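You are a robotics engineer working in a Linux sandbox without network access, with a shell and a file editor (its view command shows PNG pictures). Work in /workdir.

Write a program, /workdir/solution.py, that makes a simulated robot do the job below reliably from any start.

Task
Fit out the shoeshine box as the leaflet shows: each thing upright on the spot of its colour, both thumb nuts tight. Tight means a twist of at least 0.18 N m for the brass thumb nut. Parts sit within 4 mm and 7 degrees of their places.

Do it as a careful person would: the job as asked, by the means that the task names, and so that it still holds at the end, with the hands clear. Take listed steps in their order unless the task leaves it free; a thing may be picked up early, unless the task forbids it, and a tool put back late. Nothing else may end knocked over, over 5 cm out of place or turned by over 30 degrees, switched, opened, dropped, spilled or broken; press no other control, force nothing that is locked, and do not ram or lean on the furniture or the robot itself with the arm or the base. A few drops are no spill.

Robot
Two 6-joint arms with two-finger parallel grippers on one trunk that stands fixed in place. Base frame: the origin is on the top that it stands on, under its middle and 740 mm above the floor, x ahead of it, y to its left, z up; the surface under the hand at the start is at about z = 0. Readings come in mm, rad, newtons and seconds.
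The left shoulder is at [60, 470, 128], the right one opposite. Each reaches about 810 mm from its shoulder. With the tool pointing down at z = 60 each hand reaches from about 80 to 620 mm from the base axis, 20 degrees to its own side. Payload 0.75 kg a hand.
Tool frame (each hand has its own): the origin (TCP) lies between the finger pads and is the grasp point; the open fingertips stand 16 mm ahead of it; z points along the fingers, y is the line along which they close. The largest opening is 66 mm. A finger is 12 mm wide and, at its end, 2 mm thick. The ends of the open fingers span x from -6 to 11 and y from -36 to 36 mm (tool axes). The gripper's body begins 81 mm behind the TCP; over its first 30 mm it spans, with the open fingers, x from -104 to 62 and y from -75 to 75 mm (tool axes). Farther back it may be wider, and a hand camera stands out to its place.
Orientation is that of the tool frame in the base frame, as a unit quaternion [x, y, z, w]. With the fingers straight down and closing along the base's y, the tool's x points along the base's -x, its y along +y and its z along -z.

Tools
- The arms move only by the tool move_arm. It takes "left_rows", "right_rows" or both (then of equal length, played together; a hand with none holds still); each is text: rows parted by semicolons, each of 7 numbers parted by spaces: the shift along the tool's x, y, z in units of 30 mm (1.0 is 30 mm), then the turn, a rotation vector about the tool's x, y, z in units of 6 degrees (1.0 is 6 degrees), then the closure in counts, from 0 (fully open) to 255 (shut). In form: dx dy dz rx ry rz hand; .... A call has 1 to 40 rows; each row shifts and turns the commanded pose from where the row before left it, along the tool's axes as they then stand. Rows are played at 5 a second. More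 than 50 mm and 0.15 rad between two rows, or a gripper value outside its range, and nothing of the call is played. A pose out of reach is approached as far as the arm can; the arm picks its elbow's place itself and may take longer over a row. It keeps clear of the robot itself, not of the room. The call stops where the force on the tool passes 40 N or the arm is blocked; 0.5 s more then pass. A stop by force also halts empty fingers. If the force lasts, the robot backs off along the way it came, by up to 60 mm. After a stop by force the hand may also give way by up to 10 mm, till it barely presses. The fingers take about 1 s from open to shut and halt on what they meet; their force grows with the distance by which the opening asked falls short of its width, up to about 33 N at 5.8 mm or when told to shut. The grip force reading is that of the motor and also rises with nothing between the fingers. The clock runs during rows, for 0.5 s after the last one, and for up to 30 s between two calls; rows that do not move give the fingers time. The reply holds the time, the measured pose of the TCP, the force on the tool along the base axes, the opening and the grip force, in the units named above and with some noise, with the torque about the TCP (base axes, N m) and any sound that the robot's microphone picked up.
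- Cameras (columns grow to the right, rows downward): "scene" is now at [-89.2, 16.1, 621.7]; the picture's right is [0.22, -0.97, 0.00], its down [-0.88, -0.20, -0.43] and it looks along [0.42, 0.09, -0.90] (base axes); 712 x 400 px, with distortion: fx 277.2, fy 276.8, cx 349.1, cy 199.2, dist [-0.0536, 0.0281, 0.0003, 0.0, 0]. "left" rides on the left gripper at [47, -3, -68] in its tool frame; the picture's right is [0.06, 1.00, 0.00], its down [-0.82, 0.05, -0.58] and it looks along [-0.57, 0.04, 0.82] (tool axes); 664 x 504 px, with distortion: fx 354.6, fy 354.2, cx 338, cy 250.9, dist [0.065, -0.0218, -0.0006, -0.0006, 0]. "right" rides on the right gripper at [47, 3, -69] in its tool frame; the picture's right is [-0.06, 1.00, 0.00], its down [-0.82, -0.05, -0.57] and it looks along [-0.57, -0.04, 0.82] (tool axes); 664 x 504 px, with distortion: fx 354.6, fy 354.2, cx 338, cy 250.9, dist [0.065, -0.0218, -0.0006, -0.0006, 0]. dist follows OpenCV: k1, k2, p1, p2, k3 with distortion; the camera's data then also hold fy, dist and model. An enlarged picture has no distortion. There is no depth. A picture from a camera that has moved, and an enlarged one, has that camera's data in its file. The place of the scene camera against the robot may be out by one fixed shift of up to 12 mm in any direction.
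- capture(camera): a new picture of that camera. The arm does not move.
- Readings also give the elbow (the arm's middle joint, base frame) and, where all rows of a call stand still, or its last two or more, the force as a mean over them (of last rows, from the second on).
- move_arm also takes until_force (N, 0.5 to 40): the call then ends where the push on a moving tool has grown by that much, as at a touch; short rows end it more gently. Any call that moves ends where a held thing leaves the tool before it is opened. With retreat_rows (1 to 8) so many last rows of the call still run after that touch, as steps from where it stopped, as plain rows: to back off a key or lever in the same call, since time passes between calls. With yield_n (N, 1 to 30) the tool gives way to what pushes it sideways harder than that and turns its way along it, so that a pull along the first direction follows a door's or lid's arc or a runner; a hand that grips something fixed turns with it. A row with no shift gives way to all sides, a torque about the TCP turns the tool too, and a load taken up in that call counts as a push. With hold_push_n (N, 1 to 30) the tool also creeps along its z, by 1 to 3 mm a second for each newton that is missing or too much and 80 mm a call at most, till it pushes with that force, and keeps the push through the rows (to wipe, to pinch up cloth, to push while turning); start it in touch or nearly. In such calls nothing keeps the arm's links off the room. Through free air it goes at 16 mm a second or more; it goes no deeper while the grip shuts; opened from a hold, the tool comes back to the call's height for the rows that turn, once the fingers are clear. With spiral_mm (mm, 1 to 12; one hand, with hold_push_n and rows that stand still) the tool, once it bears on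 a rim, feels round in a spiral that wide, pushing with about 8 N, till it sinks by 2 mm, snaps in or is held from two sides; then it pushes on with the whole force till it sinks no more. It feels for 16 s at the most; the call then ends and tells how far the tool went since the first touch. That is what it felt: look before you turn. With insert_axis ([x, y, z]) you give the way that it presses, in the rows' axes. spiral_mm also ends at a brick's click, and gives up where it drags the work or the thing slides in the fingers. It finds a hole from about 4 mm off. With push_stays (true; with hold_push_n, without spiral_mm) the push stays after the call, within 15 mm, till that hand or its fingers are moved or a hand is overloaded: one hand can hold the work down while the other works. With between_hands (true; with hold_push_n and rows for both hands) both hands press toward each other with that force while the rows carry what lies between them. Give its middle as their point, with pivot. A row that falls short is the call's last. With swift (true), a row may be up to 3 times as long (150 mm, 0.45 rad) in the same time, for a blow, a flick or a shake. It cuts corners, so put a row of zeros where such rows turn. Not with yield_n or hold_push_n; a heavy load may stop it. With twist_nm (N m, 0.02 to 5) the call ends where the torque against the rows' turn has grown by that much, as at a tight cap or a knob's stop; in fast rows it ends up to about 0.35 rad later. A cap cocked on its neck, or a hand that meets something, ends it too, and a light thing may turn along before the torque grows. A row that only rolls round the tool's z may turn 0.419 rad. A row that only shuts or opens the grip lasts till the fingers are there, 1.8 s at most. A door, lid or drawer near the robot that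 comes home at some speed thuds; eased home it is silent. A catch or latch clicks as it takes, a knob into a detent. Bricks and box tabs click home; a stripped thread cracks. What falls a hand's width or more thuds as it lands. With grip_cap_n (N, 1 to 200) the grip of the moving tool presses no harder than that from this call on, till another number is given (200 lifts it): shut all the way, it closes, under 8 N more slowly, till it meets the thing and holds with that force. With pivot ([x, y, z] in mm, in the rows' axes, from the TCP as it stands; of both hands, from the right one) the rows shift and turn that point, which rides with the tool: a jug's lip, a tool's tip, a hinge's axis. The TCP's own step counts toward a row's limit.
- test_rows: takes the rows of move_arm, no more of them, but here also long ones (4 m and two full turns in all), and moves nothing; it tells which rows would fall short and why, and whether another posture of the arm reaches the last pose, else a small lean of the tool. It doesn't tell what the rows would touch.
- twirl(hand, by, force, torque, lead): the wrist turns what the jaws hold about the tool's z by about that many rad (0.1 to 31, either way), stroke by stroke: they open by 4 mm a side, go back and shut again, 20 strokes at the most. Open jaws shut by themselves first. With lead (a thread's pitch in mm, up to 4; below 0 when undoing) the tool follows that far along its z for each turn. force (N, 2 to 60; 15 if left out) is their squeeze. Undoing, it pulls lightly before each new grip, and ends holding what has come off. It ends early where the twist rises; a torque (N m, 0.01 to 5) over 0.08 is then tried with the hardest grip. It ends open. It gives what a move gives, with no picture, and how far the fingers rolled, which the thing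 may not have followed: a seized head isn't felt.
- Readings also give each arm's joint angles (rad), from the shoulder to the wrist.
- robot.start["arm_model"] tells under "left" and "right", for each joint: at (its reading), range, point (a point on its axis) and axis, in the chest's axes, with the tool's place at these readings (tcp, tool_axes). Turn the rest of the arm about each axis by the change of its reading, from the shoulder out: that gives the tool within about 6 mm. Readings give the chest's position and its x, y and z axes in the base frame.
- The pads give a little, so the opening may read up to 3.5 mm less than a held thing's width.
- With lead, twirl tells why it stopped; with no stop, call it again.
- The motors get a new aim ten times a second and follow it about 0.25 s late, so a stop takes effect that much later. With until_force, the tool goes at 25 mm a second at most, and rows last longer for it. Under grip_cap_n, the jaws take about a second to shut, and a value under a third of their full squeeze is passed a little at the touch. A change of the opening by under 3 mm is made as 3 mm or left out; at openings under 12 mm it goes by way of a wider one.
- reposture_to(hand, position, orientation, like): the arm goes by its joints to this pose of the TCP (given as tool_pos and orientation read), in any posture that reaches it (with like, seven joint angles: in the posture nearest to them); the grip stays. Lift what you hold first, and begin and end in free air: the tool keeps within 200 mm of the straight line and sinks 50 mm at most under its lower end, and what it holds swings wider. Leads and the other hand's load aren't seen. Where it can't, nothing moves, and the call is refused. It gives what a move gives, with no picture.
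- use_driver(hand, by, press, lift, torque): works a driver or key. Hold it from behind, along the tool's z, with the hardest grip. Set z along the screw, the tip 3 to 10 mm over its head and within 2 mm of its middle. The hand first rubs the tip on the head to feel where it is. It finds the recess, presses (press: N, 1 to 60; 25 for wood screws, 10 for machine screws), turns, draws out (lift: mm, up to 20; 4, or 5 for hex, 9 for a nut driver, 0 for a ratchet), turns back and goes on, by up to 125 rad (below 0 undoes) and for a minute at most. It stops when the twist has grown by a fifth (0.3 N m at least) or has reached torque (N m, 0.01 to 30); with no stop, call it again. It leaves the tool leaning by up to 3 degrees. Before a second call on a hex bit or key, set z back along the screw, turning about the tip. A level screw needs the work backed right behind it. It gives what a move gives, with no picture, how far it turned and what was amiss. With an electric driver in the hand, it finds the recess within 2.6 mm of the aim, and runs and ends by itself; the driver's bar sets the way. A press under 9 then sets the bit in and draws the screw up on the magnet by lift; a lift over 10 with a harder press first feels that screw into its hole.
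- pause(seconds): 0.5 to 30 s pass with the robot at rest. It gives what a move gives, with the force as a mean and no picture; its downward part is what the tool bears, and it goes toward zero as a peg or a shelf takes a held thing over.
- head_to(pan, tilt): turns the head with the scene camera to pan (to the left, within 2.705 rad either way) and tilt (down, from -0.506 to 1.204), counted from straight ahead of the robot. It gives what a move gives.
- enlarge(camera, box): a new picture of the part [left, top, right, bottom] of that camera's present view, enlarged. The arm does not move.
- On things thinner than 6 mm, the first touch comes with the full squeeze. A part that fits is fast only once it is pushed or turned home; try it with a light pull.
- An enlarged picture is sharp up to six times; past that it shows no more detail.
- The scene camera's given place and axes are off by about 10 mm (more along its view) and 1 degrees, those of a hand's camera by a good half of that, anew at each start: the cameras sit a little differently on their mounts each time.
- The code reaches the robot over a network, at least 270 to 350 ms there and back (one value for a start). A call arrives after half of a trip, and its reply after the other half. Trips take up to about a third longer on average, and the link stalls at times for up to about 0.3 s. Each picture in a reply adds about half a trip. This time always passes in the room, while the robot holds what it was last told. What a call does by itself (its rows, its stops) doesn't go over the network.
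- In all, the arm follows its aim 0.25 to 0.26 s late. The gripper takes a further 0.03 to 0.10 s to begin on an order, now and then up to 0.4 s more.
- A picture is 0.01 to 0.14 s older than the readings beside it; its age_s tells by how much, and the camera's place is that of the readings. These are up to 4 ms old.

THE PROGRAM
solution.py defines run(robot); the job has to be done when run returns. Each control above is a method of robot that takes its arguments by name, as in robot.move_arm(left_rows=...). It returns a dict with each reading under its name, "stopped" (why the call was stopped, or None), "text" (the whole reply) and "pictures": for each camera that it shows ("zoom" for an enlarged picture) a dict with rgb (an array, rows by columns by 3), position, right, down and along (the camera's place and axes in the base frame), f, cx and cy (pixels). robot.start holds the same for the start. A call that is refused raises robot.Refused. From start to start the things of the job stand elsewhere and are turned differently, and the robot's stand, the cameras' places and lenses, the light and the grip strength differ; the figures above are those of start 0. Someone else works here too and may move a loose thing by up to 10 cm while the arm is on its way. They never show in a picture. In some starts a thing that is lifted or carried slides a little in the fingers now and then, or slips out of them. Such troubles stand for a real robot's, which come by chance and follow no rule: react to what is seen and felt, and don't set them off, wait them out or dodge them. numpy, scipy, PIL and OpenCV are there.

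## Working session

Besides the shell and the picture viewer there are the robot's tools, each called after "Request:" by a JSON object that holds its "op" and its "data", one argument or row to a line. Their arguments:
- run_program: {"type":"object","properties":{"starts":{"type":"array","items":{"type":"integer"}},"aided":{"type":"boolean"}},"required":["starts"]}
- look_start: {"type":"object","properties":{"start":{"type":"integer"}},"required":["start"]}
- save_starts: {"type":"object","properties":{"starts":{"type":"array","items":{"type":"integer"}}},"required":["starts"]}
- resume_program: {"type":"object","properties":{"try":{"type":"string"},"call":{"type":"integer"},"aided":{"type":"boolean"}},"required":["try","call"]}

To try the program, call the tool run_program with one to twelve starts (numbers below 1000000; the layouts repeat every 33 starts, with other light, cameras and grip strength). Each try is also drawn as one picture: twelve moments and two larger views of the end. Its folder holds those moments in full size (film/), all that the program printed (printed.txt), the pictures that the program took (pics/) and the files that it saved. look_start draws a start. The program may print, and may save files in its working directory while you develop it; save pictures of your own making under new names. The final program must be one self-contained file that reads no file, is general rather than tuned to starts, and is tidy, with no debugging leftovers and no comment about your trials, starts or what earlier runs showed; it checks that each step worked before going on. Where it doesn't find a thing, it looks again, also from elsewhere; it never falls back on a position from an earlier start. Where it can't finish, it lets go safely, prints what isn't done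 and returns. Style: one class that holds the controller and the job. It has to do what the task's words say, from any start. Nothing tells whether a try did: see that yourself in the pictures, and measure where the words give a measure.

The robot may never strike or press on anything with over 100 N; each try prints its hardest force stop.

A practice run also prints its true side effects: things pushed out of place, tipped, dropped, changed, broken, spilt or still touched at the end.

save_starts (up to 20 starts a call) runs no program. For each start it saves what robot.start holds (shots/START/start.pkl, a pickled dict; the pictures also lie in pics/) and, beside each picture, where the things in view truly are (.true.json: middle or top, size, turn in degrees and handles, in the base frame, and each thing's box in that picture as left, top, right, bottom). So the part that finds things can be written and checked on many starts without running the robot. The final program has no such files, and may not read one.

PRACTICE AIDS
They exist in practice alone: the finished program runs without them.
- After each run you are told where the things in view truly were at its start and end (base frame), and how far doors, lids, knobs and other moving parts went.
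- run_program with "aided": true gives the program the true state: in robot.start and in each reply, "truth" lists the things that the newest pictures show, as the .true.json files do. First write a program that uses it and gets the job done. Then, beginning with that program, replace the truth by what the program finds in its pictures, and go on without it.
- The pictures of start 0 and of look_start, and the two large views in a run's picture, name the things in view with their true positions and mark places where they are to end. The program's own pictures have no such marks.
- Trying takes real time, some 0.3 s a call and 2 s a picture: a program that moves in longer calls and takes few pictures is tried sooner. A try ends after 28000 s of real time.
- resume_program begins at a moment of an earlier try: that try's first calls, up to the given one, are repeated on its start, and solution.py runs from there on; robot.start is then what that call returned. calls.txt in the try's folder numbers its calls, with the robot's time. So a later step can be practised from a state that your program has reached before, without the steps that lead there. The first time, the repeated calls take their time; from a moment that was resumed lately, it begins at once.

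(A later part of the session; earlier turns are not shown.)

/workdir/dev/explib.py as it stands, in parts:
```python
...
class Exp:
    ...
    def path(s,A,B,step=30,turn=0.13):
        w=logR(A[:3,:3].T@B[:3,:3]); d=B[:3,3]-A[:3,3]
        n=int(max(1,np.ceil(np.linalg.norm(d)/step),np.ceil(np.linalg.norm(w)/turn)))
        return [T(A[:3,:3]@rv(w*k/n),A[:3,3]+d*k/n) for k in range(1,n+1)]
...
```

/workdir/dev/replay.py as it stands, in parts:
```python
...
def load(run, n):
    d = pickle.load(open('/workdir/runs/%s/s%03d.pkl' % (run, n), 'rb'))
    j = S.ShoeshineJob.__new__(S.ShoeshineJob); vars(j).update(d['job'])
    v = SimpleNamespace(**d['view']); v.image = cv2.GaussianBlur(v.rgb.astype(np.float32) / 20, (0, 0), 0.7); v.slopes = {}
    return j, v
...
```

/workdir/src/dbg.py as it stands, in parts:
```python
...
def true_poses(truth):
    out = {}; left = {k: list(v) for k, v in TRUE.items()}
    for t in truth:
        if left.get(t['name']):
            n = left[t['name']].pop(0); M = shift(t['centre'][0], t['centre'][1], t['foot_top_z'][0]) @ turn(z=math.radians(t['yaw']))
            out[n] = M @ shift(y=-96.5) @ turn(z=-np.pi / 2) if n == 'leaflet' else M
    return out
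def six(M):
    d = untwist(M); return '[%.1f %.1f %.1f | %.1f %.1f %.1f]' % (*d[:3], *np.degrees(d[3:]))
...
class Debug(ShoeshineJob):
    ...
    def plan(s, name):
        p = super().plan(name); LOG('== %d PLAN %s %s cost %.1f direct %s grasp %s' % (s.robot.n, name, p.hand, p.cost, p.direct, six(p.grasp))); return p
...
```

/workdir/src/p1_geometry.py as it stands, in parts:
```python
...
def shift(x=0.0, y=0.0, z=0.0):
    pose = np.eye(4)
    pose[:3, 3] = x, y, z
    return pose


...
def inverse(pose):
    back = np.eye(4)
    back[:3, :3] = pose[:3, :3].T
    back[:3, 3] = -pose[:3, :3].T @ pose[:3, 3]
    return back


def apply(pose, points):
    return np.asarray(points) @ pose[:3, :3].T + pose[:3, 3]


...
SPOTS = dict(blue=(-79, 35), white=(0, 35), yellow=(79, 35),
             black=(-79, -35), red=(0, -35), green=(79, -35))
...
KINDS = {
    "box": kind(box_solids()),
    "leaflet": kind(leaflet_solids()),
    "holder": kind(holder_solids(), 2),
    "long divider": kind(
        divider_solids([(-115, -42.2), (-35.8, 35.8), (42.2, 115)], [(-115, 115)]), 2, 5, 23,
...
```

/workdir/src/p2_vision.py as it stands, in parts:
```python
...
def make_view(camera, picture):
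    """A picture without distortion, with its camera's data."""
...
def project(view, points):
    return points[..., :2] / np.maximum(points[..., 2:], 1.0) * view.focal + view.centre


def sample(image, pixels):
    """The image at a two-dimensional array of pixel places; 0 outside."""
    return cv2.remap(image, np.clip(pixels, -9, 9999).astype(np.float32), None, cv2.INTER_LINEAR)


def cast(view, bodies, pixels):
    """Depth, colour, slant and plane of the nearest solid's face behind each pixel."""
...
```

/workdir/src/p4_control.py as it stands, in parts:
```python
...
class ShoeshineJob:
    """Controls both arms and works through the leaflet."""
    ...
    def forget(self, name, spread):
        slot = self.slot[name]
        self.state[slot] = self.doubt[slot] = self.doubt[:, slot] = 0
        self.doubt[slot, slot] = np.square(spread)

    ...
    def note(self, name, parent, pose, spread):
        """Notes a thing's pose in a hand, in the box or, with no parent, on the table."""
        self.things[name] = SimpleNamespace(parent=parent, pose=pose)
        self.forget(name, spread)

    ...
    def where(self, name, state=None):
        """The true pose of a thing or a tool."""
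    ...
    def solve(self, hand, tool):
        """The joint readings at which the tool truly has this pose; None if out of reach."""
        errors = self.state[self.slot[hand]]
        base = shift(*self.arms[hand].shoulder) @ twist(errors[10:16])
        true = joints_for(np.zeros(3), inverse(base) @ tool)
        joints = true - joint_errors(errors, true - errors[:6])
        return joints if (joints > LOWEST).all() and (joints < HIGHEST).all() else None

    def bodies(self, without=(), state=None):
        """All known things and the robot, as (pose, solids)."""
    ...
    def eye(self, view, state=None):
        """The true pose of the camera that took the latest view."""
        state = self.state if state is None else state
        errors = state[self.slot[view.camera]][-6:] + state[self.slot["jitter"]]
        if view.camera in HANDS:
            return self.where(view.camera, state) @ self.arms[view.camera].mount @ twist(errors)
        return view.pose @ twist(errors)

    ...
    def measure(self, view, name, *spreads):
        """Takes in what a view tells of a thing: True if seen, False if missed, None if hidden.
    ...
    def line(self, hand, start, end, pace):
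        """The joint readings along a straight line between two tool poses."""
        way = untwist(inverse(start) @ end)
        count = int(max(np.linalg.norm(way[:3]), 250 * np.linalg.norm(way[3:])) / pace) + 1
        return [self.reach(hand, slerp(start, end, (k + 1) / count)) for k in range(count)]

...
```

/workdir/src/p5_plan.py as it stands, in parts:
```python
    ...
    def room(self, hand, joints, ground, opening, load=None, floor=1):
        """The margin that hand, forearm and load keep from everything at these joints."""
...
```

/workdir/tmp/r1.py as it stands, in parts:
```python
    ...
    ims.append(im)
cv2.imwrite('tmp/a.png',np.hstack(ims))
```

```bash
cd /workdir; cat > dev/mkset.py <<'E'
import sys; sys.path.insert(0,'/workdir/dev')
from replay import *
import json, os
os.chdir('/workdir/tmp')
out=[]
for s in range(53):
    st=pickle.load(open(f'/workdir/shots/{s}/start.pkl','rb')); j=S.ShoeshineJob(SimpleNamespace(start=st)); th={}
    for c in('scene','left','right'):
        for t in json.load(open(f'/workdir/shots/{s}/pics/000_{c}.true.json'))['things']: th[t['name']+str(t['centre'])]=t
    T=true_poses(list(th.values()))
    for n,M in T.items(): j.note(n,None,M,(.5,.5,.1,.001,.001,.001 if KINDS[n].round else .008))
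    v=make_view('scene',st['pictures']['scene']); j.forget('jitter',(0.1, 0.1, 0.1, 0.0004, 0.0004, 0.0004))
    r=[(n,j.measure(v,n)) for n in ['box','bar','red jar','green jar','blue bottle','footrest','black jar','brush','leaflet'] if n in T]
    print(s,[n for n,ok in r if not ok], j.state[j.slot['scene']]*(1,1,1,57,57,57), set(KINDS)-set(T),flush=True)
    out.append(dict(s=s,T=T,cam=j.state[j.slot['scene']].copy()))
pickle.dump(out,open('/workdir/dev/set.pkl','wb'))
E
time python dev/mkset.py | cut -c1-150
```

```text
0 [] [ 1.21 -5.33 -6.39 -0.49 -0.27 -0.11] set()
1 [] [ 0.84 -2.66 -0.13 -0.92 -0.17 -0.16] set()
2 [] [ 1.21 10.79 -7.33 -0.06 -0.16 -1.32] set()
3 [] [-8.83  0.26 12.6   0.32  0.02  0.5 ] set()
4 [] [ 7.3  -2.31 10.48  0.46  0.78 -0.62] set()
5 [] [-7.91  1.64 -1.13 -0.64 -0.71  0.34] set()
6 [] [-2.98  8.12  5.63 -0.59 -1.07 -0.4 ] set()
7 ['footrest'] [-14.97 -11.93 -22.64  -0.85  -0.46   0.21] set()
8 [] [ -0.99  -7.02 -19.5   -0.94   0.25   0.07] set()
9 [] [-6.59  5.16 -0.04  0.54  0.35 -0.52] {'leaflet'}
10 [] [ -0.53   9.44 -16.25   0.43   0.7   -0.54] {'leaflet'}
11 ['leaflet'] [ 9.93  0.81 13.99  0.8  -0.52 -0.29] set()
12 [] [ -4.19  -8.6  -25.61  -0.77   0.08  -0.15] set()
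13 [] [-7.6  -1.13 -3.96  1.1   0.13  0.05] set()
14 [] [-9.06 10.88 18.82  0.14  0.58  0.38] set()
15 [] [-4.44 -0.96 17.31  0.23 -0.6  -0.63] set()
16 [] [-6.12 -0.76 10.37  0.36 -0.54  0.57] set()
17 [] [ -3.62   1.09 -18.06   1.2    0.44   0.14] set()
18 [] [ -0.49   2.59 -10.31  -1.6   -0.16  -0.56] set()
19 [] [-4.37  7.32 14.6   0.84  0.96  1.02] set()
20 [] [-3.72  0.54 -2.93 -0.77 -0.26 -0.39] set()
21 [] [-7.23 -0.6  16.83 -0.14 -0.31 -0.76] set()
22 [] [ 6.46 15.21  6.73  1.3  -0.56  0.31] set()
23 [] [ 5.81 -2.16  1.84  0.51 -0.01 -0.56] set()
24 [] [ 2.92 -3.68 -1.54  0.51  1.06  0.18] set()
25 [] [-0.84  3.18 -5.25  0.37 -1.    1.35] set()
26 [] [ -2.74   1.94 -14.12  -0.01   1.19  -0.28] set()
27 [] [ 3.97  5.04 -8.06  0.38 -0.24 -0.06] {'leaflet'}
28 [] [-4.36 -4.48  3.25  0.59  1.43 -0.69] set()
29 ['leaflet'] [-0.24  0.56  7.72 -0.54  0.25  0.55] set()
30 [] [-3.02 10.96 -4.28 -0.03 -0.24  0.24] {'leaflet'}
31 [] [ 4.9  -6.33 15.72 -1.55 -0.33  0.38] set()
32 [] [ 7.2   5.17 -8.71  0.08  0.3  -0.25] set()
33 [] [-8.81  5.23  9.44  0.23  0.35  0.03] set()
34 [] [-6.65 11.59 10.03  0.96  0.7   1.12] set()
35 ['leaflet'] [ -2.91  -2.5  -11.82  -0.17   0.92  -0.01] set()
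36 [] [-2.76 -4.43 -4.7  -0.7  -0.32 -0.  ] set()
37 [] [ 2.06  8.71 -4.81 -0.64  0.79  0.29] set()
38 [] [-1.49 -1.79 11.53  0.82  0.67  0.01] {'leaflet'}
39 [] [-8.63 -4.2   0.73 -0.53  0.19  0.5 ] set()
40 [] [-3.23 -0.68 17.4   0.7   0.2   0.5 ] set()
41 ['leaflet'] [ 5.32  7.91 13.09 -0.57  0.3   0.22] set()
42 [] [ 4.81 -3.14 20.16  0.3   0.08  0.26] {'leaflet'}
43 [] [ 1.59 -1.29 10.08  0.62  0.04 -0.1 ] set()
44 ['leaflet'] [ 3.6  -0.84 15.14  0.66  0.79  0.12] set()
45 [] [-3.29  1.87 -2.88 -0.27  0.44 -1.15] {'leaflet'}
46 [] [ 1.18  2.1   9.95 -0.3  -0.19  0.32] set()
47 [] [ 2.19 11.02 25.3   0.39 -0.48  0.67] set()
48 [] [-8.19  3.72 -1.26  1.5   0.65  0.13] set()
49 ['leaflet'] [-3.11 10.26  5.78 -0.63  0.49 -0.1 ] set()
50 [] [ -0.88   9.61 -10.59   0.02   0.1    1.33] set()
51 [] [ 2.15 -1.41  4.23 -0.4  -1.72 -0.84] set()
52 ['leaflet'] [-0.75  2.66 13.81  0.22  0.79 -0.2 ] set()
real	0m13.791s
user	0m13.716s
sys	0m0.480s
```

```bash
cd /workdir; cat > dev/colstat.py <<'E'
import sys; sys.path.insert(0,'/workdir/dev')
from replay import *
import json, os
def setup(d, names=None):
    st=pickle.load(open(f'/workdir/shots/{d["s"]}/start.pkl','rb')); j=S.ShoeshineJob(SimpleNamespace(start=st))
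    j.forget('jitter',(0.1, 0.1, 0.1, 0.0004, 0.0004, 0.0004))
    for n,M in d['T'].items():
        if names is None or n in names: j.note(n,None,M,(.5,.5,.1,.001,.001,.001 if KINDS[n].round else .008))
    j.state[j.slot['scene']]=d['cam']
    return j, make_view('scene',st['pictures']['scene'])
def ring(r,z,n=8,x=0,y=0):
    a=np.arange(n)*2*np.pi/n; return np.c_[x+r*np.cos(a),y+r*np.sin(a),0*a+z]
def relative(j,v):
    back=inverse(j.eye(v)); bodies=[(back@p,s) for p,s in j.bodies()]
    log=np.log(v.image*20+6)
    pts=apply(back,[(x,y,0) for x in range(0,720,20) for y in range(-540,600,20)]); px=project(v,pts)
    keep=(sample(v.valid,px[None])[0]>0)&(cast(v,bodies,px)[0]>1e5); px=px[keep]
    val=sample(log,px[None])[0]; size=np.array(v.rgb.shape[1::-1])
    def basis(p): u=p/size-.5; return np.stack([np.ones(u.shape[:-1]),u[...,0],u[...,1],u[...,0]**2,u[...,0]*u[...,1],u[...,1]**2],-1)
    mid=np.median(val,0); B=basis(px); co=np.zeros((6,3))
    for it in range(6):
        w=1/(1+(np.linalg.norm(val-mid-B@co,axis=1)/.12)**4)
        co=np.linalg.solve((B.T*w)@B+np.diag([0,.3,.3,.3,.3,.3]),(B.T*w)@(val-mid))
    grid=np.stack(np.meshgrid(np.arange(size[0]),np.arange(size[1])),-1)
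    return log-mid-basis(grid)@co, bodies
if __name__=='__main__':
    M={'red lid':('red jar',ring(10,55.6)),'green lid':('green jar',ring(10,55.6)),'black lid':('black jar',ring(10,55.6)),'blue cap':('blue bottle',ring(5,94.8)),'white cap':('white bottle',ring(5,94.8)),
       'blue sh':('blue bottle',ring(15,74)),'white sh':('white bottle',ring(15,74)),
       'brush top':('brush',ring(4,75)),'brush fl':('brush',ring(12,30.5)),'nut':('nut 1',ring(9.5,16)),'nut2':('nut 2',ring(9.5,16)),'bar':('bar',np.array([(x,0,12) for x in(-100,-70,0,70,100)])),
       'sole':('footrest',np.array([(x,0,12) for x in(-70,-60,-15,-5,33,68)])),'floor':('box',np.array([(x,y,12) for x in(-40,40) for y in(-30,0,30)])),'rim':('box',np.array([(x,y,46) for x in(-60,0,60) for y in(-72,72)])),
       'div':('long divider',np.array([(x,0,44) for x in(-100,-70,0,70,100)])),'divside':('long divider',np.array([(x,y,33) for x in(-100,-70,0,70,100) for y in(-2.5,2.5)]))}
    for c,p in SPOTS.items(): M['spot '+c]=('box',ring(9,12.1,4,*p))
    F={k:[] for k in M}; F['table']=[]
    for d in pickle.load(open('/workdir/dev/set.pkl','rb')):
        j,v=setup(d); rel,bodies=relative(j,v); rel=rel.astype(np.float32)
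        for k,(n,p) in M.items():
            if n not in j.things: continue
            seen=apply(inverse(j.eye(v))@j.where(n),p); px=project(v,seen); ok=(np.abs(cast(v,bodies,px)[0]-seen[:,2])<6)&(sample(v.valid,px[None])[0]>0)
            if ok.any(): F[k].append(np.median(sample(rel,px[ok][None])[0],0))
        pts=apply(inverse(j.eye(v)),np.random.rand(20,3)*(600,1000,0)-(0,500,0)); px=project(v,pts); ok=(cast(v,bodies,px)[0]>1e5)&(sample(v.valid,px[None])[0]>0); F['table']+=list(sample(rel,px[ok][None])[0])
    for k,f in F.items():
        f=np.array(f); g=np.c_[f[:,0]-f[:,1],f[:,2]-f[:,1],f.mean(1)]
        print('%-11s n%3d'%(k,len(f)),'  '.join('%s %5.2f %5.2f %5.2f'%(n,*np.percentile(g[:,i],[3,50,97])) for i,n in enumerate(['r-g','b-g','L'])))
E
python dev/colstat.py
```

```text
red lid     n 53 r-g  0.60  0.91  1.08  b-g  0.05  0.08  0.12  L -0.71 -0.60 -0.33
green lid   n 52 r-g -0.70 -0.60 -0.39  b-g -0.47 -0.38 -0.20  L -0.71 -0.57 -0.41
black lid   n 52 r-g -0.06 -0.04 -0.03  b-g  0.11  0.12  0.14  L -1.10 -0.83 -0.61
blue cap    n 52 r-g -0.59 -0.50 -0.32  b-g  0.48  0.58  0.62  L -0.51 -0.42 -0.21
white cap   n 52 r-g -0.07 -0.03  0.00  b-g  0.03  0.09  0.10  L  0.16  0.29  0.34
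blue sh     n 53 r-g -0.63 -0.55 -0.44  b-g  0.47  0.55  0.65  L -0.91 -0.71 -0.62
white sh    n 53 r-g -0.03 -0.02 -0.01  b-g  0.06  0.08  0.10  L -0.10  0.01  0.12
brush top   n 53 r-g  0.08  0.13  0.14  b-g -0.88 -0.78 -0.65  L -0.28 -0.20 -0.09
brush fl    n 53 r-g  0.12  0.15  0.17  b-g -1.10 -0.86 -0.59  L -0.63 -0.44 -0.25
nut         n 53 r-g -0.02  0.17  0.21  b-g -0.83 -0.74 -0.40  L -0.78 -0.48  0.19
nut2        n 53 r-g  0.02  0.17  0.20  b-g -0.83 -0.75 -0.50  L -0.76 -0.42  0.17
bar         n 53 r-g  0.23  0.27  0.31  b-g -0.17 -0.11 -0.05  L -0.67 -0.55 -0.47
sole        n 52 r-g -0.41 -0.36 -0.30  b-g -0.01  0.02  0.03  L -1.06 -0.96 -0.88
floor       n 53 r-g  0.14  0.15  0.17  b-g -0.22 -0.21 -0.19  L -0.25 -0.20 -0.13
rim         n 53 r-g  0.18  0.25  0.30  b-g -0.15 -0.12 -0.07  L -0.76 -0.65 -0.58
div         n 53 r-g  0.09  0.12  0.14  b-g -0.17 -0.15 -0.12  L -0.34 -0.21 -0.10
divside     n 53 r-g  0.20  0.22  0.25  b-g -0.36 -0.32 -0.28  L -1.04 -0.80 -0.59
spot blue   n 53 r-g -0.63 -0.58 -0.51  b-g  0.62  0.66  0.68  L -0.71 -0.64 -0.58
spot white  n 53 r-g -0.04 -0.03 -0.03  b-g  0.08  0.10  0.11  L  0.15  0.21  0.28
spot yellow n 53 r-g  0.14  0.15  0.17  b-g -1.24 -1.10 -1.04  L -0.61 -0.52 -0.39
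spot black  n 53 r-g -0.05 -0.02  0.01  b-g  0.09  0.13  0.17  L -1.46 -1.32 -1.17
spot red    n 53 r-g  1.05  1.12  1.23  b-g  0.04  0.07  0.09  L -0.97 -0.83 -0.71
spot green  n 53 r-g -0.71 -0.61 -0.52  b-g -0.46 -0.38 -0.36  L -0.98 -0.86 -0.76
table       n696 r-g -0.01  0.00  0.03  b-g -0.02 -0.00  0.01  L -0.39 -0.01  0.07
```

```bash
cd /workdir; ls runs/027_start13/*.pkl | tail -3; cat > tmp/r3.py <<'E'
import sys; sys.path.insert(0,'/workdir/dev')
from replay import *
j,v=load('027_start13',int(sys.argv[1]))
hand='left'; name='short divider 1'
print(j.arms['left'].joints, j.where(hand)[:3,3], j.done)
p=j.plan(name); print(p.cost, six(j.where(name)@p.grasp))
ground=j.ground(hand)
print('room now',j.room(hand,j.arms[hand].joints,ground,66))
for rise in (0,15,29,43,70,100):
    q=j.solve(hand,shift(z=rise)@j.where(name)@p.grasp); print(rise,q, q is not None and (j.room(hand,q,ground,17),j.room(hand,q,ground,66)))
print(six(j.where(name)),six(j.where('short divider 2')))
E
python tmp/r3.py 62; tail -8 runs/027_start13/log.txt | cut -c1-200
```

```text
runs/027_start13/s053.pkl
runs/027_start13/s060.pkl
runs/027_start13/s063.pkl
  gate 30 height 20.9 [2.5, -3.3, 1.1]
  56 lower True 1.0/2.2(3) 1.1/1.0(2) 1.4/0.1(3) f [0.4, -1.1, 2.7]
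  57 opening 13.0 -> 13.7 force 0.0
   60 left sees long divider: True  0.95 n232 s0.8   OFF -0.8 -0.3 0.2 yaw -0.3
DONE long divider [0.9 -0.1 11.3 | 0.4 0.0 -0.0]
== 60 PLAN short divider 1 left cost 1.3 direct True grasp [26.0 -0.0 38.7 | 178.9 -0.0 19.8]
   63 left sees short divider 1: True  1.00 n45 s2.8 [-1.4 -2.7 0.6 | 0.1 0.2 1.2]  OFF 0.8 -0.2 0.1 yaw -0.5
TROUBLE 63 the left hand has no clear wayTraceback (most recent call last):
  File "/workdir/tmp/r3.py", line 3, in <module>
    j,v=load('027_start13',int(sys.argv[1]))
        ~~~~^^^^^^^^^^^^^^^^^^^^^^^^^^^^^^^^
  File "/workdir/dev/replay.py", line 5, in load
    d = pickle.load(open('/workdir/runs/%s/s%03d.pkl' % (run, n), 'rb'))
                    ~~~~^^^^^^^^^^^^^^^^^^^^^^^^^^^^^^^^^^^^^^^^^^^^^^^
FileNotFoundError: [Errno 2] No such file or directory: '/workdir/runs/027_start13/s062.pkl'
```

```bash
cd /workdir; python tmp/r3.py 63; python - <<'E'
import sys; sys.path.insert(0,'/workdir/dev')
from replay import *
j,v=load('027_start13',60); j.done.append('long divider'); p=j.plan('short divider 1'); print(six(p.grasp))
j,v=load('027_start13',63); j.measure(v,'short divider 1'); hand='left'; name='short divider 1'; ground=j.ground(hand)
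for rise in (0,15,29,43,70,100):
    q=j.solve(hand,shift(z=rise)@j.where(name)@p.grasp); print(rise,q, q is not None and (j.room(hand,q,ground,17),j.room(hand,q,ground,66)))
print(j.arms[hand].opening, j.arms[hand].joints, j.room(hand,j.arms[hand].joints,ground,66))
E
```

```text
[-0.86 -0.49  2.25 -0.    1.14 -2.93] [185.26 318.99 145.18] ['long divider']
1.2611482498748323 [189.0 308.0 50.7 | 148.6 -88.8 16.6]
room now 26
0 [-0.88 -0.25  2.46 -0.01  0.72 -2.93] (2, 0)
15 [-0.88 -0.29  2.43 -0.01  0.79 -2.94] (2, 0)
29 [-0.88 -0.33  2.39 -0.01  0.86 -2.94] (8, 8)
43 [-0.88 -0.36  2.36 -0.    0.92 -2.95] (14, 14)
70 None False
100 None False
[176.8 331.1 12.0 | 0.4 -0.1 -61.7] [208.4 349.9 12.1 | -0.6 0.3 -59.9]
[26.0 -0.0 38.7 | 178.9 -0.0 19.8]
0 None False
15 None False
29 None False
43 None False
70 None False
100 None False
65.4 [-0.86 -0.49  2.25 -0.    1.14 -2.93] 26
```

```bash
cd /workdir; cat > tmp/r4.py <<'E'
import sys; sys.path.insert(0,'/workdir/dev')
from colstat import *
acc=[];prof=[]
for run in ['027_start0','027_start3','027_start4','027_start7','027_start8','027_start11','027_start13','027_start15']:
    j,_=load(run,8); _,v=load(run,4)
    rel,b=relative(j,v); rel=rel.astype(np.float32)
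    E=inverse(j.eye(v))@j.where('leaflet')
    ss=np.arange(330,-24,-1.); ys=np.arange(240,-240,-1.)
    P=np.stack(np.broadcast_arrays(-.5*ss[:,None],-ys[None,:],.866*ss[:,None]),-1)
    px=project(v,apply(E,P.reshape(-1,3))).reshape(len(ss),len(ys),2)
    acc.append(sample(rel,px))
    E=inverse(j.eye(v))
    ys=np.arange(540,780,8.); xs=np.arange(250,520,10.)
    P=np.stack(np.broadcast_arrays(xs[:,None],ys[None,:],0.),-1); r=np.median(sample(rel,project(v,apply(E,P.reshape(-1,3))).reshape(len(xs),len(ys),2)),0)
    print(run,'L',(r.mean(1)*100).round().astype(int)); print('      b-r',((r[:,2]-r[:,0])*100).round().astype(int))
    xs=np.arange(660,820,8.); ys=np.r_[np.arange(330,560,10.),np.arange(-540,-380,10.)]
    P=np.stack(np.broadcast_arrays(xs[None,:],ys[:,None],0.),-1); r=np.median(sample(rel,project(v,apply(E,P.reshape(-1,3))).reshape(len(ys),len(xs),2)),0)
    print('   front L',(r.mean(1)*100).round().astype(int),' b-r',((r[:,2]-r[:,0])*100).round().astype(int))
m=np.median(acc,0); im=np.clip(np.exp(m)*150,0,255).astype(np.uint8)[:,:,::-1]; im=cv2.resize(im,None,fx=2,fy=2)
for s in range(0,320,50): cv2.putText(im,str(s),(0,(330-s)*2),0,.4,(0,0,255))
for y in range(-200,210,50): cv2.putText(im,str(y),((240+y)*2,700),0,.4,(0,0,255)); cv2.line(im,((240+y)*2,670),((240+y)*2,690),(0,0,255))
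cv2.imwrite('tmp/a.png',im)
for s,y in [(60,-200),(10,0),(290,150),(60,-105),(60,105),(150,-155),(225,-155),(150,50)]:
    f=m[330-s,240+y]; print(s,y,f[0]-f[1],f[2]-f[1],f.mean())
E
python tmp/r4.py
```

```text
027_start0 L [  1   1   2   1   1   1   1   1   1   0   1   1   1   1   1   0   0   0   0   0 -17 -36 -35 -31 -29 -29 -27 -26 -25 -25]
      b-r [ 0  0  0  0  0  0 -1  0  0  0  0  0 -1  0  0 -1  0 -1 -1  0  5 12 14 14 14 15 14 15 15 15]
   front L [ -4  -3  -2  -1  -1  -2  -4  -8 -14 -18 -23 -32 -28 -21 -13  -9  -5  -4  -3  -3]  b-r [ 0  0  0  0  1  0  0  0 -1  0  2  5  7  9  9  9  9  9  9  9]
027_start3 L [  1   1   1   1   1   1   1   1   0   1   2   1   2   2   2   1   1   1   0  -2 -32 -34 -32 -31 -30 -28 -27 -24 -24 -23]
      b-r [ 0 -1  0 -1 -1 -1  0  0  0  0  0  0  0  0  0 -1  0 -1 -1  2 11 14 16 16 16 16 16 16 16 16]
   front L [ -6  -6  -6  -6  -7  -8  -6 -17 -23 -23 -26 -28 -28 -22 -18 -15 -12 -10  -7  -6]  b-r [ 0 -1  0 -1 -1 -1  5 -2 -1 -5 -2  8 10 10  9  9  9  9  9  9]
027_start4 L [  1   1   2   1   1   1   1   0   0   0   1   1   2   2   1   1   0   0   0   0 -36 -31 -27 -25 -23 -21 -20  -9   0   0]
      b-r [ 0  0  0  0  0  0  0  0  0  0  0  0  0  0  0 -1  0 -1  0  1 10 15 15 15 15 15 16  7  0  0]
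   front L [  1   1   1   1   0  -1  -1 -20 -15 -19 -25 -32 -36 -28 -23 -20 -16 -12 -10  -9]  b-r [  0   0   0   0   0   0   0  -7 -10  -3  -2   4   6   8   8   8   8   8   8   8]
027_start7 L [  2   2   2   2   2   2   2   2   1   1   2   2   2   3   3   3   1   1   1   1 -30 -34 -33 -30 -28 -26 -25 -23 -21 -20]
      b-r [-1  0  0  0  0  0  0  0  0  1  1  1  0  0  0  1  1  1  1  2  9 16 14 16 17 17 16 17 17 17]
   front L [ -6  -6  -7  -5  -5  -6  -9 -14 -20 -22 -25 -34 -35 -26 -18 -11 -15 -10  -8  -8]  b-r [ 0 -1 -1  1 -1 -1  1  0  0  1  0  3  9  9  9  9  7  8  8  8]
027_start8 L [  1   1   2   1   2   1   1   1 -34 -39 -37 -35 -32 -30 -27 -25 -22 -21 -20 -19 -18 -18 -17 -16 -15 -14 -12 -12 -10  -9]
      b-r [ 0  0  0  0  0  0  0  2  8 15 15 16 17 16 16 16 16 16 17 16 16 16 16 17 17 18 18 16 17 17]
   front L [ -2  -2  -2  -2  -2  -3  -6 -11 -17 -23 -28 -30 -27 -22 -17 -12  -7  -4  -1   0]  b-r [ 0  0  1  0  0  0  0  0  0  0  3  8 10 11 11 12 11 12 12 11]
027_start11 L [  1   1   1   0   1   0   0   0  -2  -1   0  -1   0   0   0  -2  -1  -2  -2  -4 -33 -35 -33 -31 -30 -29 -28 -27 -25 -22]
      b-r [ 0  1 -1  0  0  1  0  1  1  0  0  0  0  1  1 -1  0  1  1  3 11 16 15 17 16 17 17 16 19 20]
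   front L [  1   0   1   1   1   1  -1  -6 -11 -17 -21 -28 -34 -32 -27 -23 -19 -16 -14 -11]  b-r [0 1 0 0 0 0 0 0 0 0 1 2 5 6 6 7 8 8 8 8]
027_start13 L [  2   2   1   1   0   0  -1  -1  -1  -1   0   0   0   0   0   0  -1  -1  -1  -2 -32 -37 -36 -32 -31 -27 -27 -24 -22 -18]
      b-r [ 0  0  0  0  1  0  1  1  1  1  1  1  1  1  1  1  1  1  1  2 10 15 15 17 17 17 18 17 18 17]
   front L [  1   1   0  -1 -17 -19 -22 -24 -27 -26 -21 -36 -45 -36 -26 -21 -16 -15 -14 -13]  b-r [ 0  0  0  0  2 -1  0 -4 -2 -6  1  3  8  9  8  8  8  9  8  8]
027_start15 L [  2   2   2   2   1   1   1  -5 -43 -41 -39 -37 -33 -31 -28 -25 -23 -22 -20 -19 -18 -16 -15 -14 -13 -12 -11 -10  -9  -9]
      b-r [ 0  0  0  0  0  0  0  4  7 11 12 13 14 13 13 14 14 14 14 14 14 14 14 14 14 15 15 15 15 14]
   front L [ -3  -4  -4  -4  -4  -5  -8 -12 -18 -22 -30 -33 -36 -29 -21 -15 -11  -8  -7  -7]  b-r [ 0  0  0  0 -1  0 -1 -1 -2  0  2  6  8  9  9  8  8  8  9  8]
60 -200 -0.026399106 0.07295105 0.1799088
10 0 -0.019700468 0.06328228 0.026045619
290 150 -0.026210219 0.083194494 0.20870785
60 -105 0.07430351 -0.039735436 -0.8310154
60 105 -0.01954171 0.04201655 -0.15205722
150 -155 -0.010503352 0.06923035 0.09544005
225 -155 0.15198609 -0.13716671 -0.42031255
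150 50 -0.025709212 0.076253295 0.21667266
```

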